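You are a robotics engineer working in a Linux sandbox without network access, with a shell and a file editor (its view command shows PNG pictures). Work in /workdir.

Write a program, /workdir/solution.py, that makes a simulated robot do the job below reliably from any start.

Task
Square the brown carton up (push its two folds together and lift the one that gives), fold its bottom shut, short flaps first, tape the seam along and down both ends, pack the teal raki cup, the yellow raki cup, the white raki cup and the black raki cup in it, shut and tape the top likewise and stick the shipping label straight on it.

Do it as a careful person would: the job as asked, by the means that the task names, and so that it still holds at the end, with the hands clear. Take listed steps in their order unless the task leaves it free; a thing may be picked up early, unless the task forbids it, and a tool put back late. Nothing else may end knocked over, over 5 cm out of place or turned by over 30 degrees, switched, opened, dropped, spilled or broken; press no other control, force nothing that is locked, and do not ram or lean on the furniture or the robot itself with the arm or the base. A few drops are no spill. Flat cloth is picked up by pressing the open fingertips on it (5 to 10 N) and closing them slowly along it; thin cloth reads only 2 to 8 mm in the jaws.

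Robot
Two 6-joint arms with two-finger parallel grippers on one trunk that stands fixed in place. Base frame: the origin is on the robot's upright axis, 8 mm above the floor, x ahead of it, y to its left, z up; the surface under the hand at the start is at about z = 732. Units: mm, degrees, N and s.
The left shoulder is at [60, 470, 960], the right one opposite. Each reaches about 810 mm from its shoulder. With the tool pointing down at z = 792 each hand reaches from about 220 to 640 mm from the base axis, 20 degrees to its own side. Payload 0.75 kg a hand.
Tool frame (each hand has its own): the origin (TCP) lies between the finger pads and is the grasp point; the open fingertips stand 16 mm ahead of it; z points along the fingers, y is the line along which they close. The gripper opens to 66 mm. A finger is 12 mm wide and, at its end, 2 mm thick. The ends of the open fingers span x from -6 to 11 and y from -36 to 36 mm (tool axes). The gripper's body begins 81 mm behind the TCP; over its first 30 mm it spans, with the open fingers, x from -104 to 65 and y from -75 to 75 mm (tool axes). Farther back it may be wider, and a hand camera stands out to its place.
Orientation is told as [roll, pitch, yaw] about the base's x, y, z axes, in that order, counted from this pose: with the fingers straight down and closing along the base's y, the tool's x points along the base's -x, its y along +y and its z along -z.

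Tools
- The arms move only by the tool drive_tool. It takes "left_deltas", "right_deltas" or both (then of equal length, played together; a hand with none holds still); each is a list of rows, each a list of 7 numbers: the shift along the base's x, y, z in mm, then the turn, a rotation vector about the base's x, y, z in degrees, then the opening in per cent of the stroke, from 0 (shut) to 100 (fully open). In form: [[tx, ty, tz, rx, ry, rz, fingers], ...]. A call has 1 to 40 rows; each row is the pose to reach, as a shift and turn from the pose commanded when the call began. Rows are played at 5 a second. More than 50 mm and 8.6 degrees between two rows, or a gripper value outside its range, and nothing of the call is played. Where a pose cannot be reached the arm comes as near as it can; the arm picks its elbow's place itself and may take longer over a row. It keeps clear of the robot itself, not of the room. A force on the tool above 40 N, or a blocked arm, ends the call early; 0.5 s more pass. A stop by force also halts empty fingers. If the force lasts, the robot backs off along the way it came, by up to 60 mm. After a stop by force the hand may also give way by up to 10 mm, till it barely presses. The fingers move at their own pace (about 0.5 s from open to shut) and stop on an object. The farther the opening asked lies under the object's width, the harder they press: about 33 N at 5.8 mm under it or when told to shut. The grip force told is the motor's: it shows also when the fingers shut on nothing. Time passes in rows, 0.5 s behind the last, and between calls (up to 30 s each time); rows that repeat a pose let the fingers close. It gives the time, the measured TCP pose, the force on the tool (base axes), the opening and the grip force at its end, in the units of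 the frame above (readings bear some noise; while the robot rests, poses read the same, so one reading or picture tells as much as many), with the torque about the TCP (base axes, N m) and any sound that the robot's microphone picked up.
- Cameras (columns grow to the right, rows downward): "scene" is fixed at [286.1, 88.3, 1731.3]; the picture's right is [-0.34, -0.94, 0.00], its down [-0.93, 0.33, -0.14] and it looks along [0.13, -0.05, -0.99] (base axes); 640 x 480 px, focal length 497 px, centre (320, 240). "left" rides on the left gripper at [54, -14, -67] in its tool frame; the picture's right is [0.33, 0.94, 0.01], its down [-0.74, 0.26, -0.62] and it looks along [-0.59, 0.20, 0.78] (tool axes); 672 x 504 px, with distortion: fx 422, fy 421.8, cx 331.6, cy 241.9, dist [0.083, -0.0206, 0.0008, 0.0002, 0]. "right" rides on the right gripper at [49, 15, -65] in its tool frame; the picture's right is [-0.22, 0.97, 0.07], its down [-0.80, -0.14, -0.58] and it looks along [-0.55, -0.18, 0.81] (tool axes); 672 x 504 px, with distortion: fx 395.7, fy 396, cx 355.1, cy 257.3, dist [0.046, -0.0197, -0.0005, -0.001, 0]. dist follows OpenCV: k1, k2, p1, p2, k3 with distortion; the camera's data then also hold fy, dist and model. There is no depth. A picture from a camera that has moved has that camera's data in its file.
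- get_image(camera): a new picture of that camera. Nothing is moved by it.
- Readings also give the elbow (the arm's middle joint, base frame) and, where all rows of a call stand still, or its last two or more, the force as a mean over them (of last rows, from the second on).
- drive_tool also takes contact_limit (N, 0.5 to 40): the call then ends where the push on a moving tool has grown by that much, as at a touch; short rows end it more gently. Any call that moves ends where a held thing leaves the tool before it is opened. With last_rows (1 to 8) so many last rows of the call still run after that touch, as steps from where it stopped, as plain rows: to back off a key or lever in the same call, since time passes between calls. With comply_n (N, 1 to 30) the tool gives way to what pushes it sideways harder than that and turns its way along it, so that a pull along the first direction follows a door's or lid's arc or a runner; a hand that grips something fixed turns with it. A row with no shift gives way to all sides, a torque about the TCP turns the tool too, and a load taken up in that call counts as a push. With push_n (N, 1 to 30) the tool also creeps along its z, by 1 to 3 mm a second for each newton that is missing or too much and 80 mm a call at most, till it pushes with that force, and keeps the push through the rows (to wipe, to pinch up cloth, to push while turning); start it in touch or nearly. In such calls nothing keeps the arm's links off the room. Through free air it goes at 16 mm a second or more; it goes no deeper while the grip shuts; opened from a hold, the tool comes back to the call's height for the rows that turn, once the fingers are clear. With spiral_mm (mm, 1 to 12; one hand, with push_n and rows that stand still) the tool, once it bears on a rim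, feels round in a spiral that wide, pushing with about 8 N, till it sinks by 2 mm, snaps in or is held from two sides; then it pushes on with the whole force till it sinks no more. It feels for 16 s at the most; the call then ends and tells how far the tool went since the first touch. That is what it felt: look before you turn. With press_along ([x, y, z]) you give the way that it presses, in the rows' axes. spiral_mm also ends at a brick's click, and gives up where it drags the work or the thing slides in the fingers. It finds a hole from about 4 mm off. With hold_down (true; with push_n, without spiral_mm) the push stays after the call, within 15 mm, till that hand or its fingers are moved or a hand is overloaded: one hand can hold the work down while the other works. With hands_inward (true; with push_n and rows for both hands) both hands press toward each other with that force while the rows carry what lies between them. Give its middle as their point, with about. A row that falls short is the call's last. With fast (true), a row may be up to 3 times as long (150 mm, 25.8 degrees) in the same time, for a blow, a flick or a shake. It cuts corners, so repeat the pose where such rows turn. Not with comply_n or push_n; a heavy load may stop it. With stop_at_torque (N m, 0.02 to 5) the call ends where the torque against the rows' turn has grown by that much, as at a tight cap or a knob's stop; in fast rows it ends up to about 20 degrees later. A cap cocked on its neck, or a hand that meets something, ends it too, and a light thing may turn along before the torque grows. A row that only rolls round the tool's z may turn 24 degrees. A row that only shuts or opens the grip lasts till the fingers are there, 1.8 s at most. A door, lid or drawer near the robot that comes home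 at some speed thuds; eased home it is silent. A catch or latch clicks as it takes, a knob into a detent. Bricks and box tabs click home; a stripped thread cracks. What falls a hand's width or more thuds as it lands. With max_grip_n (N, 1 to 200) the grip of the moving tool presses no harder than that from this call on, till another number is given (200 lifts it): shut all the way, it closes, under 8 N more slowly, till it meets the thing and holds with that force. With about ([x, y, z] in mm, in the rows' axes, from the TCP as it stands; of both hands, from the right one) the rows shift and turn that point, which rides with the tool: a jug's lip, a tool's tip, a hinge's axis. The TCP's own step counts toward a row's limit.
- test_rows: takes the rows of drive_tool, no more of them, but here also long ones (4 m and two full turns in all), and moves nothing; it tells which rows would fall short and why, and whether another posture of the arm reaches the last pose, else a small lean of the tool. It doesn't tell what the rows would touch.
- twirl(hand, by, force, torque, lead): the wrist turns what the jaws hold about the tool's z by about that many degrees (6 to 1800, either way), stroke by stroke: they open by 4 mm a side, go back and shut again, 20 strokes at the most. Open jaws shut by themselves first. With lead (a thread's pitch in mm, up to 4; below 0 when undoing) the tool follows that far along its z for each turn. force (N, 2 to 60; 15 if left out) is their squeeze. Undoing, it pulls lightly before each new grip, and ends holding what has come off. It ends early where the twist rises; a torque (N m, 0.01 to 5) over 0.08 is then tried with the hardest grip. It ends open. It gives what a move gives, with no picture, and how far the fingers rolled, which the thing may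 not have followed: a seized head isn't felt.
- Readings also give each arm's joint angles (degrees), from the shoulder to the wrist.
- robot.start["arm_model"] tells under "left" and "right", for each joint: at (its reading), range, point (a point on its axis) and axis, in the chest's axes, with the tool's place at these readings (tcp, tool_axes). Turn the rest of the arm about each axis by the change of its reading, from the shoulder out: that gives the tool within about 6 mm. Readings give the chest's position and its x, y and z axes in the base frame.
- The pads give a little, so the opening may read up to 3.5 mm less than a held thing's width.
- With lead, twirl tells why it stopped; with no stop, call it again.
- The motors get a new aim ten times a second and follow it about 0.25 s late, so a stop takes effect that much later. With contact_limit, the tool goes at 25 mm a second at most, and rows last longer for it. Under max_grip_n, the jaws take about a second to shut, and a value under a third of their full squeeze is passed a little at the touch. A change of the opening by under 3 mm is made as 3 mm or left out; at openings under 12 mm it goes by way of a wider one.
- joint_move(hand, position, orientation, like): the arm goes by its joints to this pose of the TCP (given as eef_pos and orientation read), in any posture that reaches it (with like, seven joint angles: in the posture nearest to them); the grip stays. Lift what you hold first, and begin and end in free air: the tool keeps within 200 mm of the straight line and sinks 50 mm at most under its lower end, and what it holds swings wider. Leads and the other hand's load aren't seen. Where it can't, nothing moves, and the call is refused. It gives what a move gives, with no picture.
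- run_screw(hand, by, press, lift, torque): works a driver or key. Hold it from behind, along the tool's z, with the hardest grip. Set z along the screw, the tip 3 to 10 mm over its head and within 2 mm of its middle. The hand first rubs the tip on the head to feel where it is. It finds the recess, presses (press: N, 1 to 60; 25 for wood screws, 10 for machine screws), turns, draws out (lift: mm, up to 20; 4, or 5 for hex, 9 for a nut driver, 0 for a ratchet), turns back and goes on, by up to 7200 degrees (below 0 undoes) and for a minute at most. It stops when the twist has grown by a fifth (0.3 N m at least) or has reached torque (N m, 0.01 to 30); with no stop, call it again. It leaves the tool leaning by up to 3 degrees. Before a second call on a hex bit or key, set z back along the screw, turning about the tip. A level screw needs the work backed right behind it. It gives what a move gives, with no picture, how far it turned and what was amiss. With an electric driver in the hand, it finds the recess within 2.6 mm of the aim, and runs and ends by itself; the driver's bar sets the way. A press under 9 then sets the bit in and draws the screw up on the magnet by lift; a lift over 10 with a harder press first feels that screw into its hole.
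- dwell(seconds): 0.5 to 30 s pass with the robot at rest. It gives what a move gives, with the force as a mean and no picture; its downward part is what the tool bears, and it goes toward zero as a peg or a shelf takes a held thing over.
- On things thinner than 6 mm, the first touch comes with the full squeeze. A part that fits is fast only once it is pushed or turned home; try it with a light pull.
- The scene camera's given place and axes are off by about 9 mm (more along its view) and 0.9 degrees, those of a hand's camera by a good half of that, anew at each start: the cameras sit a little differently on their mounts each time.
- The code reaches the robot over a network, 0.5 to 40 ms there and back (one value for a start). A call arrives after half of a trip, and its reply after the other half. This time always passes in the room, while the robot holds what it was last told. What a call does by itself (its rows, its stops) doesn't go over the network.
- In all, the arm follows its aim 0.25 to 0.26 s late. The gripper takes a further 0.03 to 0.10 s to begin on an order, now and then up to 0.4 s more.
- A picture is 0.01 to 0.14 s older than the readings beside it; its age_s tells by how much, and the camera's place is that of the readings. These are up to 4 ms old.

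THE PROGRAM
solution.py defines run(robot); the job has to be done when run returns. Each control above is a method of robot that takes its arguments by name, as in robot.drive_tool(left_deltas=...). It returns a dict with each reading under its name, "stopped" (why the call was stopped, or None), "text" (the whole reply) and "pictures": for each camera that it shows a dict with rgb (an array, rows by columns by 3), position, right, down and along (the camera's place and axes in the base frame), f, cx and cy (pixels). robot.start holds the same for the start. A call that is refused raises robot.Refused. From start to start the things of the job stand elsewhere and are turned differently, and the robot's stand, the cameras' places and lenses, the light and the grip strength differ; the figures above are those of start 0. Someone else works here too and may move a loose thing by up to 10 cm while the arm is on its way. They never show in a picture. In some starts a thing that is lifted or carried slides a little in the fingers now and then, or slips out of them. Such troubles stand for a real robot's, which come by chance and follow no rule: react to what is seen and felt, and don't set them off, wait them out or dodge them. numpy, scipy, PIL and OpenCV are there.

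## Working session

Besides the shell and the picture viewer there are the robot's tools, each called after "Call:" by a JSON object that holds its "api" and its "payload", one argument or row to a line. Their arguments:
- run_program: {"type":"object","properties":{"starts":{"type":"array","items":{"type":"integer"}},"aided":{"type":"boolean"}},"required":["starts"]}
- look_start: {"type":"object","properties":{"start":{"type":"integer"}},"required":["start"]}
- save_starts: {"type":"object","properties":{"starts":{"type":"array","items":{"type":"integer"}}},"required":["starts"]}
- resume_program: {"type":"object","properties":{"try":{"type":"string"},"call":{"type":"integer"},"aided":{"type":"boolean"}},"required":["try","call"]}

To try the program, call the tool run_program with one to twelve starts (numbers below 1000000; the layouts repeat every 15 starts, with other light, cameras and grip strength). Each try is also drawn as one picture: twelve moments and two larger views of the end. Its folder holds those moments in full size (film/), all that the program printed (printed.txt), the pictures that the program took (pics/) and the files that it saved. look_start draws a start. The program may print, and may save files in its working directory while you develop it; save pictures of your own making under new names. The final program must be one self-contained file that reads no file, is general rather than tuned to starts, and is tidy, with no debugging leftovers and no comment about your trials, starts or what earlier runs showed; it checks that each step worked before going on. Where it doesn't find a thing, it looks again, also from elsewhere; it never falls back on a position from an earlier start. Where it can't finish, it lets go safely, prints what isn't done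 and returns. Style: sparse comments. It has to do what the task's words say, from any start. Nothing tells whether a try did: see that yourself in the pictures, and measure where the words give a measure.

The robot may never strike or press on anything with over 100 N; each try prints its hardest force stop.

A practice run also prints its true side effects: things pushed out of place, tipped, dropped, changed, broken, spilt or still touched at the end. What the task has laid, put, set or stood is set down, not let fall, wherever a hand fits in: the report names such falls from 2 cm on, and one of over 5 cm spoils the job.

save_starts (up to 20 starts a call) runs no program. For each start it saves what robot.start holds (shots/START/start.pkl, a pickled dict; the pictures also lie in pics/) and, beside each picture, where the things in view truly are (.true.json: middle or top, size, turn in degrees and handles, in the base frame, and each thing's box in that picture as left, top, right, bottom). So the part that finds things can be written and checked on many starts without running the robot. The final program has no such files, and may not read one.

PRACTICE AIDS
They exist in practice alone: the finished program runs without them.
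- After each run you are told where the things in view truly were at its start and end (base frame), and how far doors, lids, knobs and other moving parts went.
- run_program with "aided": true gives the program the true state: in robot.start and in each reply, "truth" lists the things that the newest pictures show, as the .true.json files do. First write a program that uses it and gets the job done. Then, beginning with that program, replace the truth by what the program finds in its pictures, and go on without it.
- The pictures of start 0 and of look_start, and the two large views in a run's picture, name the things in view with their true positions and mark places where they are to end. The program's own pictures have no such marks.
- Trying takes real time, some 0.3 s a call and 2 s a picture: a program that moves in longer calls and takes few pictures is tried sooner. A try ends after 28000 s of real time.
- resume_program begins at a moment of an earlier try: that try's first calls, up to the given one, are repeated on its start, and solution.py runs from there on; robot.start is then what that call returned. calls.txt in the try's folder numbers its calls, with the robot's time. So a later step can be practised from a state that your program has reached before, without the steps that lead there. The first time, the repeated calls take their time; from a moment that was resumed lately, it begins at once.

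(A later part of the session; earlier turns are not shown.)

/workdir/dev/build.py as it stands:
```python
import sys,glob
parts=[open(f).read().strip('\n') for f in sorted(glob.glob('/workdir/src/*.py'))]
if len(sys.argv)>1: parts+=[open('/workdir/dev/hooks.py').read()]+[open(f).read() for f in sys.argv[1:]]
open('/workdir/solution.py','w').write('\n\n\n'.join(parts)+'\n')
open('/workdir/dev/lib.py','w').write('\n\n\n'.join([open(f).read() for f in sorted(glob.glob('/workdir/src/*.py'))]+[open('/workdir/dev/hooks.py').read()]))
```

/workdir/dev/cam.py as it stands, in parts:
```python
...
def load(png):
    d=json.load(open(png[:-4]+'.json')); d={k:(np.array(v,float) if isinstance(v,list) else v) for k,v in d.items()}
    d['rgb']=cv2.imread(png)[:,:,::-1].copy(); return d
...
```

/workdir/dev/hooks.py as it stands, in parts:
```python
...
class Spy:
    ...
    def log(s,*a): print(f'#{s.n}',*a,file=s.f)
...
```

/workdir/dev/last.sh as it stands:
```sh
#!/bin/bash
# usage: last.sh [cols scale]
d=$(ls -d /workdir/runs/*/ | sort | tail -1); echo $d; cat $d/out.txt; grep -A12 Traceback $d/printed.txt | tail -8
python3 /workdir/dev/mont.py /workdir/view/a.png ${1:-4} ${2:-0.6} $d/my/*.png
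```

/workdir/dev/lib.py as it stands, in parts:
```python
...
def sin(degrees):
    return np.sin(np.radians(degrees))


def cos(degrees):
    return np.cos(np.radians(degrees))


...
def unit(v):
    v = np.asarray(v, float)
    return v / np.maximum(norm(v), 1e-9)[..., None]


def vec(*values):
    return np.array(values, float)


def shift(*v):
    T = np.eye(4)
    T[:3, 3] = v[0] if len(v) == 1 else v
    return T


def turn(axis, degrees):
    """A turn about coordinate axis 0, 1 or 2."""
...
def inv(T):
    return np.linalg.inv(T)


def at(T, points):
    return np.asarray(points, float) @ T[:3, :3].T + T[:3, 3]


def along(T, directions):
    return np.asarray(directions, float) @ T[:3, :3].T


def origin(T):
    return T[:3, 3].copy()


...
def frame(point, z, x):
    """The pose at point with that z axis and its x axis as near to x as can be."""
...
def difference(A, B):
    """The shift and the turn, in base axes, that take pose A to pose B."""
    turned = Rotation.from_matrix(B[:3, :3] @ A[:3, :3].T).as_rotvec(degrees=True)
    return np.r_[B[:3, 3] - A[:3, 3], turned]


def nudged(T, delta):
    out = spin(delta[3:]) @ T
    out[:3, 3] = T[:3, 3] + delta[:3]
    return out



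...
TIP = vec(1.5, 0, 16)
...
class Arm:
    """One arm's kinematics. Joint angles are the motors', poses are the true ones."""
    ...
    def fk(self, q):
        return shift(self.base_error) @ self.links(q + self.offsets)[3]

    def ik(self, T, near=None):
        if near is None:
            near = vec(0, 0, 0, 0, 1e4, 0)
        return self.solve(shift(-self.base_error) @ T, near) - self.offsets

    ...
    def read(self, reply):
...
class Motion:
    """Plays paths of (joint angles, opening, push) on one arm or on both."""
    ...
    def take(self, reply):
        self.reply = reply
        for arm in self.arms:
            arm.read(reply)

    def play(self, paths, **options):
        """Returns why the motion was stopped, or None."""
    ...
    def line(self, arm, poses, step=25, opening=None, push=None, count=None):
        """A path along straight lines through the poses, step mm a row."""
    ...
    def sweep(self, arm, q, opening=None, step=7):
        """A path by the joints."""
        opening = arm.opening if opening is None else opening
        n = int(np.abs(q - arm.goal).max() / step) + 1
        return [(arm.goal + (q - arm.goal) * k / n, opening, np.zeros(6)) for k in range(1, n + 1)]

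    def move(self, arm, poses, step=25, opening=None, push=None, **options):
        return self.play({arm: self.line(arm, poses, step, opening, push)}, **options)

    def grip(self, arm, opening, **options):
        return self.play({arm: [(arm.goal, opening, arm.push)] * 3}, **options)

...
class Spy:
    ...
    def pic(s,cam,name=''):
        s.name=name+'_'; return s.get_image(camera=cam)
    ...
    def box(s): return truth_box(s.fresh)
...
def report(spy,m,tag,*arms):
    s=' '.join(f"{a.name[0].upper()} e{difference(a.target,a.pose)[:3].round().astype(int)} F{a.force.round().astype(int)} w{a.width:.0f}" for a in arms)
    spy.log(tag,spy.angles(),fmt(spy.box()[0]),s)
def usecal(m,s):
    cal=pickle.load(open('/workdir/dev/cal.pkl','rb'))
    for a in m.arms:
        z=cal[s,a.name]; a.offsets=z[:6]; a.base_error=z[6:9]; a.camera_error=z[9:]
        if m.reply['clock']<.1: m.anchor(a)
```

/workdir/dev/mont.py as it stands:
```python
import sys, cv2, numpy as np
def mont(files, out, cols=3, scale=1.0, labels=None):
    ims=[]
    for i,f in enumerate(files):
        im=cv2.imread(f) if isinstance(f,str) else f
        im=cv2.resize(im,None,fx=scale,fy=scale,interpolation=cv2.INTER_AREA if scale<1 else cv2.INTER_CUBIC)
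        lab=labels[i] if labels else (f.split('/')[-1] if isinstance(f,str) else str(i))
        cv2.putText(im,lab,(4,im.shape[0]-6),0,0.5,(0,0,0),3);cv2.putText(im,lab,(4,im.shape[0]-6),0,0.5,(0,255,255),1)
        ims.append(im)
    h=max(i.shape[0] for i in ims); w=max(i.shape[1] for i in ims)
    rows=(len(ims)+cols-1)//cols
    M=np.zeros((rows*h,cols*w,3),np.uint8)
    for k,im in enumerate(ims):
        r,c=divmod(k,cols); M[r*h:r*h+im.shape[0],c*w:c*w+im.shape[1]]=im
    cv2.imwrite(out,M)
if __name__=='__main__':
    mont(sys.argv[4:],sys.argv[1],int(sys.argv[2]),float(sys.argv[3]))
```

View /workdir/view/a.png

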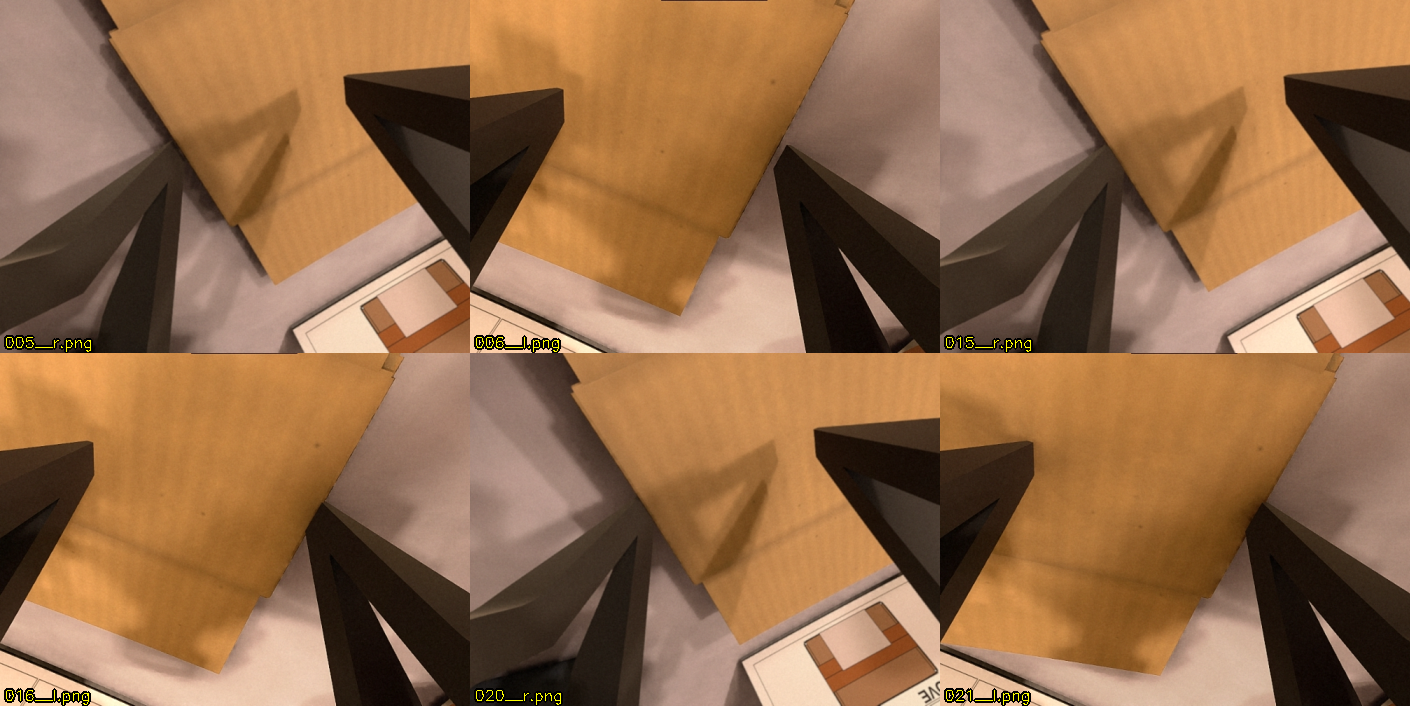

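```bash
cd /workdir && cat > exp/sq.py <<'E'
def poke(C,u,w,side,lean,x,g=66):
    z=vec(-side*sin(lean),0,-cos(lean)); up=vec(-side*cos(lean),0,sin(lean))
    return C@frame(vec(u,0,w)+up*g/2,z,x)@shift(-TIP)
def run(robot):
    spy=Spy(robot); m=Motion(spy); usecal(m,7); L,R=m.arms
    C=shift(471.7,71,749.7)@turn(2,-90)
    a=poke(C,-99,3.5,-1,20,-Y); 
    up=shift(0,0,90)
    m.play({L:m.sweep(L,L.ik(up@a),66)}); m.move(L,shift(0,0,12)@a); m.move(L,a,3); C=C@shift(15,0,0);  a=poke(C,-95,3.5,-1,20,-Y); m.move(L,a,3); report(spy,m,'slid',L,R)
    b=poke(C,241,10,1,20,-Y)
    m.play({R:m.sweep(R,R.ik(up@b),66)}); m.move(R,shift(0,0,12)@b); m.move(R,b,3)
    arc=lambda t,lean=20:poke(C,95+140*cos(t),5+140*sin(t),1,lean,-Y)
    m.move(R,arc(2),2)
    f=5
    m.play({L:m.line(L,a,push=[0,-f,0],count=3),R:m.line(R,arc(2),push=[0,f,0],count=3)}); report(spy,m,f'push{f}',L,R)
    for t in (6,12,18):
        m.move(R,arc(t),3,push=[0,f,-f*sin(t*.42)]); report(spy,m,f'lift{t}',L,R)
    m.play({L:m.line(L,a,count=3),R:m.line(R,arc(t),count=3)}); report(spy,m,f'push0',L,R)
    m.move(L,shift(0,3,8)@a,3); report(spy,m,f'Lfree',L,R)
    m.move(L,shift(0,3,30)@a); 
    a=poke(C,-98,3,-1,20,-Y,0); m.move(L,shift(0,0,30)@a,opening=0); m.move(L,a,4);report(spy,m,f'Ldown',L,R)
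    f=3
    m.play({L:m.line(L,a,push=[0,-f,0],count=3),R:m.line(R,arc(t),push=[0,f,0],count=3)}); report(spy,m,f'push{f}',L,R)
    for t in (30,42,54,66):
        m.move(R,[arc(t-6),arc(t)],4,push=[0,f,-f*sin(t*.42)]); report(spy,m,f'lift{t}',L,R)
    spy.pic('right');spy.pic('left');spy.pic('scene')
    m.play({L:m.line(L,a,count=3),R:m.line(R,arc(t),count=3)}); report(spy,m,f'push0',L,R)
    for t in (54,42,30):
        m.move(R,[shift(0,-3,0)@arc(t+6),shift(0,-3,0)@arc(t)],4); report(spy,m,f'back{t}',L,R)
E
python3 dev/build.py exp/sq.py
```

```text
(no output)
```

Call:
{"api": "run_program", "payload": {
  "starts": [7],
  "aided": true
}}

```text
start 7: the program ran to its end; ended at 44 s after 30 calls; force stops 0; side effects: none; picture: runs/015_start7/film.png
truly, at the start (base frame, mm): brown carton middle [472.0, 71.0, 751.0], turned -90.0 degrees; teal raki cup middle [374.0, -305.0, 774.0], turned -58.0 degrees; brown carton inside top [432.0, 71.0, 823.0], turned -90.0 degrees; yellow raki cup middle [446.0, -394.0, 774.0], turned 70.0 degrees; white raki cup middle [393.0, -216.0, 774.0], turned 126.0 degrees; black raki cup middle [278.0, -176.0, 774.0], turned 14.0 degrees; shipping label middle [570.0, -307.0, 825.0], turned -116.0 degrees; brown carton left bottom flap middle [394.0, 96.0, 758.0], turned to 0.0 degrees (shut 90.0, open 0.0); brown carton front bottom flap middle [390.0, 70.0, 751.0], turned to 0.0 degrees (shut 90.0, open 0.0); brown carton back bottom flap middle [391.0, -69.0, 760.0], turned to 0.0 degrees (shut 90.0, open 0.0); brown carton left wall middle [472.0, 96.0, 758.0], turned to 2.0 degrees (shut 90.0, open 0.0); brown carton back wall middle [473.0, -69.0, 760.0], turned to 178.0 degrees (shut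 90.0, open 0.0); label feeder middle [594.0, -319.0, 787.0], turned -116.0 degrees; brown carton right wall middle [473.0, -94.0, 754.0], turned to 2.0 degrees (shut 90.0, open 0.0); brown carton left top flap middle [549.0, 97.0, 758.0], turned to 0.0 degrees (shut 90.0, open 0.0); brown carton front top flap middle [553.0, 71.0, 751.0], turned to 0.0 degrees (shut 90.0, open 0.0)
truly, at the end (base frame, mm): brown carton middle [472.0, 54.0, 751.0], turned -89.0 degrees; teal raki cup middle [374.0, -305.0, 774.0], turned -58.0 degrees; brown carton inside top [432.0, 53.0, 823.0], turned -89.0 degrees; yellow raki cup middle [446.0, -394.0, 774.0], turned 70.0 degrees; white raki cup middle [393.0, -216.0, 774.0], turned 126.0 degrees; black raki cup middle [278.0, -176.0, 774.0], turned 14.0 degrees; shipping label middle [570.0, -307.0, 825.0], turned -116.0 degrees; brown carton left wall middle [471.0, 79.0, 758.0], turned to 2.0 degrees (shut 90.0, open 0.0); brown carton back wall middle [474.0, -86.0, 760.0], turned to 178.0 degrees (shut 90.0, open 0.0); brown carton left bottom flap middle [394.0, 78.0, 758.0], turned to 0.0 degrees (shut 90.0, open 0.0); brown carton left top flap middle [549.0, 80.0, 758.0], turned to 0.0 degrees (shut 90.0, open 0.0); brown carton back bottom flap middle [392.0, -87.0, 760.0], turned to 0.1 degrees (shut 90.0, open 0.0); brown carton back top flap middle [555.0, -85.0, 760.0], turned to 0.1 degrees (shut 90.0, open 0.0); brown carton front bottom flap middle [390.0, 53.0, 752.0], turned to 0.1 degrees (shut 90.0, open 0.0); brown carton front top flap middle [553.0, 55.0, 752.0], turned to 0.1 degrees (shut 90.0, open 0.0); red tape gun middle [500.0, 289.0, 779.0], turned 14.0 degrees
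truly, parts that move: brown carton left bottom flap turns from 90 (shut) to 0 (open) degrees: 0 at the start, 0 to 0 on the way, 0 at the end; brown carton front bottom flap turns from 90 (shut) to 0 (open) degrees: 0 at the start, 0 to 0.1 on the way, 0.1 at the end; brown carton back bottom flap turns from 90 (shut) to 0 (open) degrees: 0 at the start, 0 to 0.1 on the way, 0.1 at the end; brown carton left wall turns from 90 (shut) to 0 (open) degrees: 2 at the start, 2 to 2 on the way, 2 at the end; brown carton back wall turns from 90 (shut) to 0 (open) degrees: 178 at the start, 178 to 178 on the way, 178 at the end; brown carton right wall turns from 90 (shut) to 0 (open) degrees: 2 at the start, 2 to 2 on the way, 2 at the end; brown carton left top flap turns from 90 (shut) to 0 (open) degrees: 0 at the start, 0 to 0 on the way, 0 at the end; brown carton front top flap turns from 90 (shut) to 0 (open) degrees: 0 at the start, 0 to 0.1 on the way, 0.1 at the end
```

```bash
cd /workdir && dev/last.sh 3 0.7 | sed 's/ bot LRFB.*top.\{16\}//'
```

```text
/workdir/runs/015_start7/
#5 slid wall   ?   2 178 [472  59 750][  0   0 -90] L e[ 1  2 -1] F[-2  3  1] w66 R e[0 0 0] F[ 1  0 -1] w66
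#10 push5 wall   2   2 178 [471  57 750][  0   0 -89] L e[-1  0 -1] F[-1  7  3] w66 R e[-3  2 -3] F[-2 -7  1] w66
#11 lift6 wall   2   2 178 [471  57 753][  0  -2 -90] L e[-1  0 -1] F[-1  7  3] w66 R e[-4  1 -3] F[-1 -8 -1] w66
#12 lift12 wall   2   2 178 [471  57 757][  0  -4 -90] L e[-1  0 -1] F[-1  8  2] w66 R e[-4  0 -4] F[-1 -7 -1] w66
#13 lift18 wall   2   2 178 [471  58 760][  0  -6 -89] L e[-1  0 -1] F[-1  9  2] w66 R e[-3 -2 -4] F[ 0 -7 -2] w66
#14 push0 wall   2   2 178 [472  58 761][  0  -7 -89] L e[ 0  1 -1] F[-1  3  1] w66 R e[-2 -1 -2] F[-1 -2 -2] w66
#15 Lfree wall   2   2 178 [472  58 750][  0   0 -89] L e[ 0 -1  1] F[ 2 -1  0] w66 R e[-1 -1 -1] F[ 0  1 -2] w66
#18 Ldown wall   2   2 178 [472  58 750][  0   0 -89] L e[-1  1 -1] F[0 0 0] w0 R e[-1 -1 -1] F[-1 -1 -3] w66
#19 push3 wall   2   2 178 [472  54 750][  0   0 -89] L e[-4 -4 -1] F[0 0 2] w0 R e[-9 13  2] F[ 1 -1 -1] w66
#20 lift30 wall   2   2 178 [472  54 750][  0   0 -89] L e[-4 -4 -1] F[-1  1  1] w0 R e[-9 11 -1] F[-1 -1 -1] w66
#21 lift42 wall   2   2 178 [472  54 750][  0   0 -89] L e[-4 -5 -1] F[-1  1  1] w0 R e[-9 11 -2] F[-2 -1  0] w66
#22 lift54 wall   2   2 178 [472  54 750][  0   0 -89] L e[-4 -5 -1] F[-1  1  1] w0 R e[-10  11  -2] F[-3 -3  0] w66
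#23 lift66 wall   2   2 178 [472  54 750][  0   0 -89] L e[-4 -5 -1] F[-1  1  2] w0 R e[-11  10  -3] F[-3 -2  0] w66
#27 push0 wall   ?   2 178 [472  54 750][  0   0 -89] L e[-3 -1 -2] F[0 1 1] w0 R e[-3  2 -3] F[-2 -2 -1] w66
#28 back54 wall   ?   2 178 [472  54 750][  0   0 -89] L e[-3 -1 -2] F[ 0 -1  0] w0 R e[0 1 0] F[2 3 0] w66
#29 back42 wall   ?   2 178 [472  54 750][  0   0 -89] L e[-3 -1 -2] F[0 1 1] w0 R e[0 1 0] F[3 2 0] w66
#30 back30 wall   ?   2 178 [472  54 750][  0   0 -89] L e[-3 -1 -2] F[-1 -1  0] w0 R e[-1  1 -2] F[1 0 0] w66
```

```bash
cd /workdir && python3 - <<'E'
s=open('exp/sq.py').read()
s=s.replace('''    for t in (6,12,18):
''','''    m.move(R,arc(6),3,push=[0,f,0])
    while f<14 and spy.box()[1]<3:
        f+=1.5; m.play({L:m.line(L,a,push=[0,-f,0],count=2),R:m.line(R,arc(6),push=[0,f,0],count=2)}); report(spy,m,f'push{f}',L,R)
    for t in (12,18):
''')
s=s.replace('''    m.move(L,shift(0,3,8)@a,3); report(spy,m,f'Lfree',L,R)
    m.move(L,shift(0,3,30)@a); 
    a=poke(C,-98,3,-1,20,-Y,0); m.move(L,shift(0,0,30)@a,opening=0); m.move(L,a,4);report(spy,m,f'Ldown',L,R)
''','''    for g in (50,34,17,0):
        a=poke(C,-95,3,-1,20,-Y,g); m.move(L,a,3,opening=g)
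    report(spy,m,f'Lshut',L,R)
''')
open('exp/sq.py','w').write(s)
E
python3 dev/build.py exp/sq.py
```

```text
(no output)
```

Call:
{"api": "run_program", "payload": {
  "starts": [7],
  "aided": true
}}

```text
start 7: the program ran to its end; ended at 45 s after 32 calls; force stops 0; side effects: none; picture: runs/016_start7/film.png
truly, at the start (base frame, mm): brown carton middle [472.0, 71.0, 751.0], turned -90.0 degrees; teal raki cup middle [374.0, -305.0, 774.0], turned -58.0 degrees; brown carton inside top [432.0, 71.0, 823.0], turned -90.0 degrees; yellow raki cup middle [446.0, -394.0, 774.0], turned 70.0 degrees; white raki cup middle [393.0, -216.0, 774.0], turned 126.0 degrees; black raki cup middle [278.0, -176.0, 774.0], turned 14.0 degrees; shipping label middle [570.0, -307.0, 825.0], turned -116.0 degrees; brown carton left bottom flap middle [394.0, 96.0, 758.0], turned to 0.0 degrees (shut 90.0, open 0.0); brown carton front bottom flap middle [390.0, 70.0, 751.0], turned to 0.0 degrees (shut 90.0, open 0.0); brown carton back bottom flap middle [391.0, -69.0, 760.0], turned to 0.0 degrees (shut 90.0, open 0.0); brown carton left wall middle [472.0, 96.0, 758.0], turned to 2.0 degrees (shut 90.0, open 0.0); brown carton back wall middle [473.0, -69.0, 760.0], turned to 178.0 degrees (shut 90.0, open 0.0); label feeder middle [594.0, -319.0, 787.0], turned -116.0 degrees; brown carton right wall middle [473.0, -94.0, 754.0], turned to 2.0 degrees (shut 90.0, open 0.0); brown carton left top flap middle [549.0, 97.0, 758.0], turned to 0.0 degrees (shut 90.0, open 0.0); brown carton front top flap middle [553.0, 71.0, 751.0], turned to 0.0 degrees (shut 90.0, open 0.0)
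truly, at the end (base frame, mm): brown carton middle [473.0, 49.0, 751.0], turned -90.0 degrees; teal raki cup middle [374.0, -305.0, 774.0], turned -58.0 degrees; brown carton inside top [434.0, 49.0, 823.0], turned -90.0 degrees; yellow raki cup middle [446.0, -394.0, 774.0], turned 70.0 degrees; white raki cup middle [393.0, -216.0, 774.0], turned 126.0 degrees; black raki cup middle [278.0, -176.0, 774.0], turned 14.0 degrees; shipping label middle [570.0, -307.0, 825.0], turned -116.0 degrees; brown carton left wall middle [473.0, 74.0, 758.0], turned to 2.0 degrees (shut 90.0, open 0.0); brown carton back wall middle [474.0, -91.0, 760.0], turned to 178.0 degrees (shut 90.0, open 0.0); brown carton left top flap middle [551.0, 75.0, 758.0], turned to 0.0 degrees (shut 90.0, open 0.0); brown carton left bottom flap middle [396.0, 74.0, 758.0], turned to 0.0 degrees (shut 90.0, open 0.0); brown carton back bottom flap middle [393.0, -91.0, 760.0], turned to 0.1 degrees (shut 90.0, open 0.0); brown carton back top flap middle [556.0, -90.0, 760.0], turned to 0.1 degrees (shut 90.0, open 0.0); brown carton front top flap middle [555.0, 50.0, 751.0], turned to 0.0 degrees (shut 90.0, open 0.0); brown carton front bottom flap middle [392.0, 49.0, 751.0], turned to 0.0 degrees (shut 90.0, open 0.0); red tape gun middle [500.0, 289.0, 779.0], turned 14.0 degrees
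truly, parts that move: brown carton left bottom flap turns from 90 (shut) to 0 (open) degrees: 0 at the start, 0 to 0 on the way, 0 at the end; brown carton front bottom flap turns from 90 (shut) to 0 (open) degrees: 0 at the start, 0 to 0 on the way, 0 at the end; brown carton back bottom flap turns from 90 (shut) to 0 (open) degrees: 0 at the start, 0 to 0.1 on the way, 0.1 at the end; brown carton left wall turns from 90 (shut) to 0 (open) degrees: 2 at the start, 2 to 15.9 on the way, 2 at the end; brown carton back wall turns from 90 (shut) to 0 (open) degrees: 178 at the start, 164.2 to 178 on the way, 178 at the end; brown carton right wall turns from 90 (shut) to 0 (open) degrees: 2 at the start, 2 to 15.9 on the way, 2 at the end; brown carton left top flap turns from 90 (shut) to 0 (open) degrees: 0 at the start, 0 to 0 on the way, 0 at the end; brown carton front top flap turns from 90 (shut) to 0 (open) degrees: 0 at the start, 0 to 0 on the way, 0 at the end
```

```bash
cd /workdir && dev/last.sh 3 0.7 | sed 's/ bot LRFB.*top.\{16\}//'
```

```text
/workdir/runs/016_start7/
#5 slid wall   ?   2 178 [472  60 750][  0   0 -90] L e[ 1  3 -1] F[-2  2  0] w66 R e[0 0 0] F[0 0 0] w66
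#10 push5 wall   2   2 178 [471  58 750][  0   0 -89] L e[-1  0 -1] F[-2  7  1] w66 R e[-2  2 -2] F[-3 -9  2] w66
#12 push6.5 wall   2   2 178 [471  57 753][  0  -2 -90] L e[-1 -1 -1] F[0 9 1] w66 R e[-4  1 -2] F[ 0 -9 -2] w66
#13 push8.0 wall   5   5 175 [471  57 751][  0  -1 -90] L e[-2 -1  0] F[-1 10  2] w66 R e[-4  2 -2] F[  1 -11  -1] w66
#14 lift12 wall  11  11 169 [470  57 750][  0   0 -90] L e[-2 -1  0] F[-1 12  3] w66 R e[-5  1 -4] F[  0 -11  -1] w66
#15 lift18 wall  16  16 164 [470  57 751][  0   0 -90] L e[-2 -1  0] F[ 0 12  2] w66 R e[-5  1 -6] F[  0 -10  -1] w66
#16 push0 wall   8   8 172 [471  58 757][  0  -4 -89] L e[-1  1 -1] F[-2  3  0] w66 R e[-2 -1 -3] F[ 0 -2  0] w66
#20 Lshut wall   2   2 178 [473  49 750][  0   0 -90] L e[-1 -1  1] F[ 2 -1 -1] w0 R e[-1  0 -1] F[ 0  1 -2] w66
#21 push3 wall   2   2 178 [473  49 750][  0   0 -90] L e[-3 -5  1] F[ 2  0 -2] w0 R e[-8 12  1] F[ 0  0 -1] w66
#22 lift30 wall   2   2 178 [473  49 750][  0   0 -90] L e[-3 -5  1] F[ 3 -1 -2] w0 R e[-9 11  0] F[ 0  0 -2] w66
#23 lift42 wall   2   2 178 [473  49 750][  0   0 -90] L e[-3 -5  1] F[ 2 -1 -2] w0 R e[-9 11  0] F[-1 -2  0] w66
#24 lift54 wall   2   2 178 [473  49 750][  0   0 -90] L e[-3 -5  1] F[ 2  0 -1] w0 R e[-10  10  -3] F[-2 -2  0] w66
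#25 lift66 wall   2   2 178 [473  49 750][  0   0 -90] L e[-3 -5  1] F[ 2  0 -2] w0 R e[-11  10  -3] F[-3 -3  0] w66
#29 push0 wall   ?   2 178 [473  49 750][  0   0 -90] L e[ 0 -2  1] F[ 2 -1 -1] w0 R e[-1  4 -2] F[0 1 1] w66
#30 back54 wall   ?   2 178 [473  49 750][  0   0 -90] L e[ 0 -2  1] F[ 1 -2 -2] w0 R e[ 0  1 -1] F[ 3  3 -2] w66
#31 back42 wall   ?   2 178 [473  49 750][  0   0 -90] L e[ 0 -2  1] F[ 2 -2  0] w0 R e[0 1 0] F[ 3  2 -1] w66
#32 back30 wall   ?   2 178 [473  49 750][  0   0 -90] L e[ 0 -2  1] F[ 1 -2  0] w0 R e[-1  0 -2] F[1 0 1] w66
```

```bash
cd /workdir && python3 - <<'E'
s=open('exp/sq.py').read()
s=s[:s.index("    m.play({L:m.line(L,a,count=3),R:m.line(R,arc(t),count=3)})")]
s=s.replace("5+140*sin(t)","6+140*sin(t)")
s+='''    f=4
    def both(t,g,f,n=6,lean=20):
        p=vec(0,f*cos(t*.42),-f*sin(t*.42)); a=poke(C,-95,3,-1,20,-Y,g)
        pl=m.line(L,a,push=-p*[1,1,0],count=n); pl=[(q,L.opening+(g-L.opening)*(k+1)/n,u) for k,(q,o,u) in enumerate(pl)]
        m.play({L:pl,R:m.line(R,arc(t,lean),push=p,count=n)}); report(spy,m,f't{t}',L,R)
    both(18,66,5); both(18,33,5); both(18,0,5)
    for t in (30,42,54,66,78): both(t,0,3)
    spy.pic('right');spy.pic('left');spy.pic('scene')
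'''
open('exp/sq.py','w').write(s)
E
python3 dev/build.py exp/sq.py
```

```text
(no output)
```

Call:
{"api": "run_program", "payload": {
  "starts": [7],
  "aided": true
}}

```text
start 7: the program ran to its end; ended at 37 s after 27 calls; force stops 0; side effects: pk carton back is still touched; pk carton left is still touched; picture: runs/017_start7/film.png
truly, at the start (base frame, mm): brown carton middle [472.0, 71.0, 751.0], turned -90.0 degrees; teal raki cup middle [374.0, -305.0, 774.0], turned -58.0 degrees; brown carton inside top [432.0, 71.0, 823.0], turned -90.0 degrees; yellow raki cup middle [446.0, -394.0, 774.0], turned 70.0 degrees; white raki cup middle [393.0, -216.0, 774.0], turned 126.0 degrees; black raki cup middle [278.0, -176.0, 774.0], turned 14.0 degrees; shipping label middle [570.0, -307.0, 825.0], turned -116.0 degrees; brown carton left bottom flap middle [394.0, 96.0, 758.0], turned to 0.0 degrees (shut 90.0, open 0.0); brown carton front bottom flap middle [390.0, 70.0, 751.0], turned to 0.0 degrees (shut 90.0, open 0.0); brown carton back bottom flap middle [391.0, -69.0, 760.0], turned to 0.0 degrees (shut 90.0, open 0.0); brown carton left wall middle [472.0, 96.0, 758.0], turned to 2.0 degrees (shut 90.0, open 0.0); brown carton back wall middle [473.0, -69.0, 760.0], turned to 178.0 degrees (shut 90.0, open 0.0); label feeder middle [594.0, -319.0, 787.0], turned -116.0 degrees; brown carton right wall middle [473.0, -94.0, 754.0], turned to 2.0 degrees (shut 90.0, open 0.0); brown carton left top flap middle [549.0, 97.0, 758.0], turned to 0.0 degrees (shut 90.0, open 0.0); brown carton front top flap middle [553.0, 71.0, 751.0], turned to 0.0 degrees (shut 90.0, open 0.0)
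truly, at the end (base frame, mm): teal raki cup middle [374.0, -305.0, 774.0], turned -58.0 degrees; brown carton inside top [447.0, 113.0, 856.0], turned -83.0 degrees; yellow raki cup middle [446.0, -394.0, 774.0], turned 70.0 degrees; white raki cup middle [393.0, -216.0, 774.0], turned 126.0 degrees; black raki cup middle [278.0, -176.0, 774.0], turned 14.0 degrees; shipping label middle [570.0, -307.0, 825.0], turned -116.0 degrees; brown carton left wall middle [486.0, 114.0, 786.0], turned to 2.0 degrees (shut 90.0, open 0.0); brown carton right wall middle [509.0, -60.0, 861.0], turned to 2.0 degrees (shut 90.0, open 0.0); brown carton back wall middle [506.0, -34.0, 856.0], turned to 178.0 degrees (shut 90.0, open 0.0); brown carton left top flap middle [563.0, 124.0, 786.0], turned to 0.0 degrees (shut 90.0, open 0.0); brown carton left bottom flap middle [410.0, 104.0, 786.0], turned to 0.0 degrees (shut 90.0, open 0.0); brown carton right top flap middle [586.0, -49.0, 861.0], turned to -0.0 degrees (shut 90.0, open 0.0); brown carton right bottom flap middle [432.0, -70.0, 861.0], turned to -0.0 degrees (shut 90.0, open 0.0); brown carton front top flap middle [570.0, 99.0, 790.0], turned to -0.0 degrees (shut 90.0, open 0.0); brown carton front bottom flap middle [409.0, 78.0, 790.0], turned to 0.2 degrees (shut 90.0, open 0.0); brown carton back top flap middle [586.0, -24.0, 856.0], turned to 0.0 degrees (shut 90.0, open 0.0)
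truly, parts that move: brown carton left bottom flap turns from 90 (shut) to 0 (open) degrees: 0 at the start, 0 to 0 on the way, 0 at the end; brown carton front bottom flap turns from 90 (shut) to 0 (open) degrees: 0 at the start, 0 to 0.2 on the way, 0.2 at the end; brown carton back bottom flap turns from 90 (shut) to 0 (open) degrees: 0 at the start, 0 to 0 on the way, 0 at the end; brown carton left wall turns from 90 (shut) to 0 (open) degrees: 2 at the start, 2 to 15.3 on the way, 2 at the end; brown carton back wall turns from 90 (shut) to 0 (open) degrees: 178 at the start, 164.7 to 178 on the way, 178 at the end; brown carton right wall turns from 90 (shut) to 0 (open) degrees: 2 at the start, 2 to 15.3 on the way, 2 at the end; brown carton left top flap turns from 90 (shut) to 0 (open) degrees: 0 at the start, 0 to 0 on the way, 0 at the end; brown carton front top flap turns from 90 (shut) to 0 (open) degrees: 0 at the start, 0 to 0 on the way, -0 at the end
```

```bash
cd /workdir && dev/last.sh 3 0.7 | sed 's/ bot LRFB.*top.\{16\}//'
```

```text
/workdir/runs/017_start7/
#5 slid wall   ?   2 178 [472  60 750][  0   0 -90] L e[1 3 0] F[-2  2  0] w66 R e[0 0 0] F[0 0 0] w66
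#10 push5 wall   2   2 178 [471  58 750][  0   0 -89] L e[-1  0 -1] F[0 9 1] w66 R e[-2  2 -2] F[-1 -8  1] w66
#12 push6.5 wall   2   2 178 [471  57 753][  0  -2 -90] L e[-1 -1 -1] F[1 9 0] w66 R e[-4  2 -2] F[ 0 -9 -2] w66
#13 push8.0 wall   2   2 178 [471  57 753][  0  -2 -90] L e[-1 -1 -1] F[-1 12  3] w66 R e[-4  2 -2] F[  0 -10  -2] w66
#14 push9.5 wall   6   6 174 [471  57 750][  0   0 -90] L e[-1 -1 -1] F[-1 14  3] w66 R e[-4  2 -2] F[  2 -11  -1] w66
#15 lift12 wall  11  11 169 [471  57 750][  0   0 -90] L e[-1 -1 -1] F[ 0 14  3] w66 R e[-6  1 -4] F[  0 -13  -1] w66
#16 lift18 wall  15  15 165 [471  57 750][  0  -1 -90] L e[-1 -1 -1] F[-1 14  4] w66 R e[-6  0 -6] F[  0 -13  -1] w66
#17 t18 wall  15  15 165 [471  57 751][  0  -1 -90] L e[-1  0  0] F[-2 11  1] w66 R e[-6  1 -4] F[ 0 -9 -1] w66
#18 t18 wall  10  10 170 [471  57 755][  0  -3 -90] L e[-1 -1  0] F[ 4  3 -1] w34 R e[-4 -1 -3] F[-1 -7  0] w66
#19 t18 wall   4   4 176 [471  66 760][  0  -6 -91] L e[ 0 -8  7] F[4 1 1] w0 R e[-8  7 -2] F[-1 -4 -1] w66
#20 t30 wall   3   3 177 [472  69 767][  0 -10 -90] L e[ 0 -6  8] F[2 2 4] w0 R e[-4  1 -3] F[-1 -4 -1] w66
#21 t42 wall   2   2 178 [474  72 775][  0 -15 -89] L e[ 1 -4  9] F[0 4 5] w0 R e[ 4 -9 -3] F[-1 -8 -1] w66
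#22 t54 wall   2   2 178 [478  76 781][  0 -19 -87] L e[ 2 -1 10] F[-2  6  8] w0 R e[ 13 -22  -4] F[ -3 -14   3] w66
#23 t66 wall   2   2 178 [483  81 785][  0 -22 -85] L e[ 5  3 11] F[-3  8  9] w0 R e[ 26 -36  -2] F[ -4 -18   6] w66
#24 t78 wall   2   2 178 [490  88 789][  0 -24 -83] L e[ 9  9 11] F[-3 11 11] w0 R e[ 43 -53   1] F[ -2 -21   7] w66
```

```bash
cd /workdir && cat dev/fitarm2.py | head -40; cat dev/grid.py; python3 - <<'E'
import pickle
s=pickle.load(open('/workdir/shots/7/start.pkl','rb'))
for k,v in s['pictures'].items(): print(k,{a:b for a,b in v.items() if a!='rgb'})
E
```

```text
import sys; sys.path.insert(0,'/workdir/dev')
from ex import *; from mont import mont
from scipy.optimize import least_squares
np.set_printoptions(precision=2)
def true_tool(h,z,p,R):
    p,R=fk(h,ik(h,p,R)+z[:6]); return p+z[6:9],R
def true_cam(h,z,c):
    st=c['state']; p=np.array(st[h+'_eef_pos']);R=rpy2R(st[h+'_orientation']); m=(R.T@(c['position']-p),R.T@axes(c).T)
    p,R=true_tool(h,z,p,R); c=dict(c); c['position']=p+R@(m[0]+z[9:12]); A=R@Rot.from_rotvec(z[12:15],degrees=True).as_matrix()@m[1]
    c['right'],c['down'],c['along']=A.T; c['tool']=(p,R); return c
if __name__=='__main__':
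  ims=[];cal={}
  for s in(7,3,14):
    for h in H:
        out,P=pickle.load(open(f'runs/005_start{s}/fit.pkl','rb')); V=[v for v in out.values() if v['h']==h and v['res']<.8]
        sd=np.r_[[5]*6,[5]*6,[1]*3]
        fun=lambda z:np.concatenate([((proj(true_cam(h,z,v['c']),P[v['good']])-v['q'][v['good']])*v['n'][v['good']]).sum(1) for v in V]+[z/sd])
        r=least_squares(fun,np.zeros(15),loss='soft_l1',max_nfev=30); r=least_squares(fun,r.x,loss='cauchy',f_scale=.7,max_nfev=30)
        print(s,h,np.percentile(np.abs(r.fun),[50,90]),r.x); cal[s,h]=r.x
        c=true_cam(h,r.x,load(f'runs/005_start{s}/my/{h}01.png')); p,R=c['tool']; im=c['rgb'][:,:,::-1].copy()
        for sg in(1,-1):
            Q=np.array([[-6,33*sg,16],[6,33*sg,16],[6,35*sg,16],[-6,35*sg,16]])@R.T+p
            cv2.polylines(im,[proj(c,Q).round().astype(np.int32)],True,(0,255,0))
        ims.append(im)
  pickle.dump(cal,open('dev/cal.pkl','wb')); mont(ims,'view/a.png',3,.9)
import sys; sys.path.insert(0,'/workdir/dev')
from ex import *
def rect(c,o,a,b,ra,rb,s=3,step=20,gam=1.):
    A,Bq=np.meshgrid(np.arange(ra[0],ra[1],1/s),np.arange(rb[0],rb[1],1/s))
    uv=proj(c,np.array(o)+A[...,None]*np.array(a)+Bq[...,None]*np.array(b)).astype(np.float32)
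    im=cv2.remap(c['rgb'],uv[...,0],uv[...,1],cv2.INTER_CUBIC)[:,:,::-1]; im=(255*(im/255.)**gam).astype(np.uint8).copy(); ov=im.copy()
    for x in range(int(np.ceil(ra[0]/step))*step,ra[1],step):
        X=int((x-ra[0])*s); cv2.line(ov,(X,0),(X,9999),(0,255,0)); cv2.putText(ov,str(x),(X+2,12),0,.4,(255,255,0)); cv2.putText(im,str(x),(X+2,12),0,.4,(255,255,0))
    for y in range(int(np.ceil(rb[0]/step))*step,rb[1],step):
        Y=int((y-rb[0])*s); cv2.line(ov,(0,Y),(9999,Y),(0,255,0)); cv2.putText(ov,str(y),(2,Y-2),0,.4,(255,255,0)); cv2.putText(im,str(y),(2,Y-2),0,.4,(255,255,0))
    return cv2.addWeighted(im,.7,ov,.3,0)
scene {'position': array([ 227.6, -132.2, 1818.4]), 'right': array([-0.0301, -0.9995,  0.    ]), 'down': array([-0.9897,  0.0298, -0.1397]), 'along': array([ 0.1397, -0.0042, -0.9902]), 'f': 472.8, 'cx': 320.0, 'cy': 240.0, 'age_s': 0.122}
right {'position': array([ 386.6, -360. , 1092.5]), 'right': array([0.3602, 0.9328, 0.0106]), 'down': array([ 0.7317, -0.2895,  0.6171]), 'along': array([ 0.5787, -0.2145, -0.7868]), 'f': 343.5, 'cx': 342.1, 'cy': 252.0, 'fy': 343.6, 'dist': array([ 0.0771, -0.0217, -0.002 , -0.    ,  0.    ]), 'model': 'radial', 'age_s': 0.13}
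left {'position': array([ 298.8,   23.9, 1070.8]), 'right': array([-0.2781,  0.9576,  0.0748]), 'down': array([0.7475, 0.1669, 0.6429]), 'along': array([ 0.6032,  0.2346, -0.7623]), 'f': 418.7, 'cx': 337.1, 'cy': 257.5, 'fy': 418.5, 'dist': array([ 0.0449,  0.0032,  0.0004, -0.0013,  0.    ]), 'model': 'radial', 'age_s': 0.121}
```

```bash
cd /workdir && cat > src/30_camera.py <<'E'
# ----------------------------------------------------------------- cameras

class View:
    """One picture with its lens and the camera's pose (x right, y down, z along)."""

    def __init__(self, picture, arm=None):
        self.rgb = picture["rgb"]
        self.focal = vec(picture["f"], picture.get("fy", picture["f"]))
        self.centre = vec(picture["cx"], picture["cy"])
        self.lens = np.array(picture.get("dist", np.zeros(5)), float)
        self.told = frame(picture["position"], picture["along"], np.array(picture["right"]))
        self.pose = self.told
        self.arm = arm
        if arm:
            self.q, self.width = arm.q, arm.width
            self.mount = inv(arm.told) @ self.told
            self.pose = arm.fk(self.q) @ nudged(self.mount, arm.camera_error)

    def pixels(self, local):
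        depth = np.maximum(local[..., 2], 1e-3)
        x, y = np.clip(local[..., 0] / depth, -9, 9), np.clip(local[..., 1] / depth, -9, 9)
        k1, k2, p1, p2, _ = self.lens
        r2 = np.minimum(x * x + y * y, 2)
        k = 1 + k1 * r2 + k2 * r2 * r2
        bent = np.stack([x * k + 2 * p1 * x * y + p2 * (r2 + 2 * x * x),
                         y * k + 2 * p2 * x * y + p1 * (r2 + 2 * y * y)], -1)
        return bent * self.focal + self.centre

    def project(self, points):
        return self.pixels(at(inv(self.pose), points))

    def bearings(self, pixels):
        K = np.array([[self.focal[0], 0, self.centre[0]], [0, self.focal[1], self.centre[1]], [0, 0, 1]])
        flat = cv2.undistortPoints(np.array(pixels, float).reshape(-1, 1, 2), K, self.lens).reshape(-1, 2)
        return unit(np.c_[flat, np.ones(len(flat))])

    def rays(self, pixels):
        return along(self.pose, self.bearings(pixels))

    def on_level(self, pixels, z):
        rays, eye = self.rays(pixels), origin(self.pose)
        return eye + rays * (z - eye[2]) / rays[:, 2:]

    def sample(self, points, image=None):
        """The picture's values at a grid of points in the room."""
        where = self.project(points).astype(np.float32)
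        return cv2.remap(self.rgb if image is None else image, where[..., 0], where[..., 1], cv2.INTER_LINEAR)
E
cat >> dev/hooks.py <<'E'
def loadview(png,s=None):
    d=json.load(open(png[:-4]+'.json')); d['rgb']=cv2.imread(png)[:,:,::-1].copy(); arm=None
    if d['camera']!='scene':
        st=dict(pickle.load(open('/workdir/shots/7/start.pkl','rb'))); st.update(d['state']); arm=Arm(d['camera'],st)
        if s is None: s=int(png.split('_start')[1].split('/')[0].split('_')[0])
        z=pickle.load(open('/workdir/dev/cal.pkl','rb')).get((s,arm.name),np.zeros(15)); arm.offsets=z[:6]; arm.base_error=z[6:9]; arm.camera_error=z[9:]
    v=View(d,arm); v.truth=d.get('truth'); return v
def rect(v,T,ra,rb,s=3,step=20,gam=1.):
    A,B=np.meshgrid(np.arange(ra[0],ra[1],1/s),np.arange(rb[1],rb[0],-1/s))
    im=v.sample(at(T,np.stack([A,B,0*A],-1)))[:,:,::-1]; im=(255*(im/255.)**gam).astype(np.uint8).copy(); ov=im.copy()
    for x in range(int(np.ceil(ra[0]/step))*step,ra[1],step):
        k=int((x-ra[0])*s); cv2.line(ov,(k,0),(k,9999),(0,255,0)); [cv2.putText(i,str(x),(k+2,12),0,.4,(255,0,0)) for i in(ov,im)]
    for y in range(int(np.ceil(rb[0]/step))*step,rb[1],step):
        k=int((rb[1]-y)*s); cv2.line(ov,(0,k),(9999,k),(0,255,0)); [cv2.putText(i,str(y),(2,k-2),0,.4,(255,0,0)) for i in(ov,im)]
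    return cv2.addWeighted(im,.7,ov,.3,0)
E
cat > exp/gun.py <<'E'
def run(robot):
    spy=Spy(robot); m=Motion(spy); usecal(m,7); L,R=m.arms
    G=shift(500,289,779)@turn(2,14)@shift(-92.7,-17.6,0)
    def gun(tag): g=spy.fresh.get('red tape gun'); spy.log(tag,g and [g[k] for k in('centre','yaw','tilt','foot_top_z','handles')],'e',difference(L.target,L.pose),'F',L.force,spy.last['left_moment'],L.width,spy.last['left_gripper_force'])
    T=G@frame([0,0,0],-Z,-X)
    m.play({L:m.sweep(L,L.ik(G@frame([100,30,220],[-.6,0,-1],-X)),66)}); spy.pic('left'); gun('look')
    m.move(L,G@frame([200,20,120],[-.5,0,-1],-X)); spy.pic('left')
    m.move(L,G@frame([20,0,120],[-.5,0,-1],-X)); spy.pic('left')
    T=G@frame([25,0,-8],[.0,0,-1],-X)
    m.move(L,[shift(0,0,60)@T]);m.move(L,T,8); gun('down'); m.grip(L,0); gun('grip'); spy.pic('left')
    for h in (10,30,60):
        m.move(L,shift(0,0,h)@T,4); gun(f'up{h}')
    spy.pic('left'); m.take(spy.dwell(seconds=10)); gun('dwell'); spy.pic('left'); spy.pic('scene')
E
python3 dev/build.py exp/gun.py
```

```text
(no output)
```

Call:
{"api": "run_program", "payload": {
  "starts": [7],
  "aided": true
}}

```text
start 7: the program ran to its end; ended at 28 s after 18 calls; force stops 0; side effects: pk gun is still touched; picture: runs/018_start7/film.png
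truly, at the start (base frame, mm): brown carton middle [472.0, 71.0, 751.0], turned -90.0 degrees; teal raki cup middle [374.0, -305.0, 774.0], turned -58.0 degrees; brown carton inside top [432.0, 71.0, 823.0], turned -90.0 degrees; yellow raki cup middle [446.0, -394.0, 774.0], turned 70.0 degrees; white raki cup middle [393.0, -216.0, 774.0], turned 126.0 degrees; black raki cup middle [278.0, -176.0, 774.0], turned 14.0 degrees; shipping label middle [570.0, -307.0, 825.0], turned -116.0 degrees; brown carton left bottom flap middle [394.0, 96.0, 758.0], turned to 0.0 degrees (shut 90.0, open 0.0); brown carton front bottom flap middle [390.0, 70.0, 751.0], turned to 0.0 degrees (shut 90.0, open 0.0); brown carton back bottom flap middle [391.0, -69.0, 760.0], turned to 0.0 degrees (shut 90.0, open 0.0); brown carton left wall middle [472.0, 96.0, 758.0], turned to 2.0 degrees (shut 90.0, open 0.0); brown carton back wall middle [473.0, -69.0, 760.0], turned to 178.0 degrees (shut 90.0, open 0.0); label feeder middle [594.0, -319.0, 787.0], turned -116.0 degrees; brown carton right wall middle [473.0, -94.0, 754.0], turned to 2.0 degrees (shut 90.0, open 0.0); brown carton left top flap middle [549.0, 97.0, 758.0], turned to 0.0 degrees (shut 90.0, open 0.0); brown carton front top flap middle [553.0, 71.0, 751.0], turned to 0.0 degrees (shut 90.0, open 0.0)
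truly, at the end (base frame, mm): teal raki cup middle [374.0, -305.0, 774.0], turned -58.0 degrees; brown carton inside top [432.0, 71.0, 823.0], turned -90.0 degrees; yellow raki cup middle [446.0, -394.0, 774.0], turned 70.0 degrees; white raki cup middle [393.0, -216.0, 774.0], turned 126.0 degrees; black raki cup middle [278.0, -176.0, 774.0], turned 14.0 degrees; shipping label middle [570.0, -307.0, 825.0], turned -116.0 degrees; red tape gun middle [499.0, 292.0, 815.0], turned 14.0 degrees; brown carton left wall middle [472.0, 96.0, 758.0], turned to 2.0 degrees (shut 90.0, open 0.0); brown carton left bottom flap middle [394.0, 96.0, 758.0], turned to 0.0 degrees (shut 90.0, open 0.0); brown carton front bottom flap middle [390.0, 70.0, 751.0], turned to 0.0 degrees (shut 90.0, open 0.0); brown carton left top flap middle [549.0, 97.0, 758.0], turned to 0.0 degrees (shut 90.0, open 0.0); brown carton front top flap middle [553.0, 71.0, 751.0], turned to 0.0 degrees (shut 90.0, open 0.0); loop handle middle [507.0, 530.0, 788.0], turned -2.0 degrees; label feeder middle [594.0, -319.0, 787.0], turned -116.0 degrees; slate slab middle [434.0, 576.0, 762.0], turned -92.0 degrees; brown carton back wall middle [473.0, -69.0, 760.0], turned to 178.0 degrees (shut 90.0, open 0.0)
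truly, parts that move: brown carton left bottom flap turns from 90 (shut) to 0 (open) degrees: 0 at the start, 0 to 0 on the way, 0 at the end; brown carton front bottom flap turns from 90 (shut) to 0 (open) degrees: 0 at the start, 0 to 0 on the way, 0 at the end; brown carton back bottom flap turns from 90 (shut) to 0 (open) degrees: 0 at the start, 0 to 0 on the way, 0 at the end; brown carton left wall turns from 90 (shut) to 0 (open) degrees: 2 at the start, 2 to 2 on the way, 2 at the end; brown carton back wall turns from 90 (shut) to 0 (open) degrees: 178 at the start, 178 to 178 on the way, 178 at the end; brown carton right wall turns from 90 (shut) to 0 (open) degrees: 2 at the start, 2 to 2 on the way, 2 at the end; brown carton left top flap turns from 90 (shut) to 0 (open) degrees: 0 at the start, 0 to 0 on the way, 0 at the end; brown carton front top flap turns from 90 (shut) to 0 (open) degrees: 0 at the start, 0 to 0 on the way, 0 at the end
```

```bash
cd /workdir && dev/last.sh 4 0.6; cat > /tmp/a.py <<'E'
import sys,glob; sys.path.insert(0,'/workdir/dev')
from lib import *; from mont import mont
G=shift(500,289,779)@turn(2,14)@shift(-92.7,-17.6,0)
F=sorted(glob.glob('/workdir/runs/018*/my/*.png'))
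a=rect(loadview(F[1]),G@shift(0,0,26),(40,280),(-40,110),4)
b=rect(loadview(F[2]),G@shift(0,0,12),(-80,80),(-40,110),4)
A=cv2.imread('/workdir/view/a.png'); B=np.hstack([b,a]); cv2.imwrite('/workdir/view/a.png',np.vstack([A[:,:1600],B]))
E
python3 /tmp/a.py
```

```text
/workdir/runs/018_start7/
#3 look [[500.0, 289.0, 779.0], 14.0, 0, [750.0, 808.0], [[414.0, 249.0, 779.0]]] e [ 1.1  4.3 -1.   0.1 -0.3  0.4] F [-4.2  1.5 -1.7] [-0.01, -0.03, 0.05] 65.9 0.1
#9 down [[500.0, 289.0, 779.0], 14.0, 0, [750.0, 808.0], [[414.0, 249.0, 779.0]]] e [ 0.7 -0.2  0.1  0.  -0.2  0.2] F [ 1.3 -1.4  0.8] [0.03, 0.02, 0.05] 65.9 0.1
#10 grip [[500.0, 290.0, 779.0], 14.0, 0, [750.0, 808.0], [[414.0, 250.0, 779.0]]] e [ 0.4  0.4 -0.7  0.1 -0.2  0.3] F [-0.2  1.2  1.9] [-0.19, -0.03, 0.09] 21.8 23.1
#12 up10 [[497.0, 291.0, 782.0], 14.0, 1, [749.0, 815.0], [[410.0, 252.0, 784.0]]] e [-3.4  2.3 -5.   0.7  1.   0.2] F [-0.3 -0.3 -4.3] [-0.13, 0.06, -0.05] 21.8 22.7
#13 up30 [[499.0, 291.0, 796.0], 14.0, 7, [747.0, 844.0], [[414.0, 251.0, 807.0]]] e [-1.8  1.3 -4.1  0.4  0.5  0.2] F [-0.2 -0.7 -4.8] [-0.15, 0.12, -0.05] 21.8 23.3
#14 up60 [[499.0, 292.0, 815.0], 14.0, 15, [746.0, 884.0], [[416.0, 252.0, 839.0]]] e [-2.2  1.9 -4.8  0.5  0.5  0.4] F [ 0.   1.3 -4.6] [-0.19, 0.09, 0.0] 21.8 23.3
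#16 dwell [[499.0, 292.0, 815.0], 14.0, 15, [746.0, 884.0], [[416.0, 252.0, 840.0]]] e [-2.1  1.9 -4.5  0.4  0.5  0.4] F [ 0.5 -0.2 -5.6] [-0.18, 0.07, 0.02] 21.8 23.0
```

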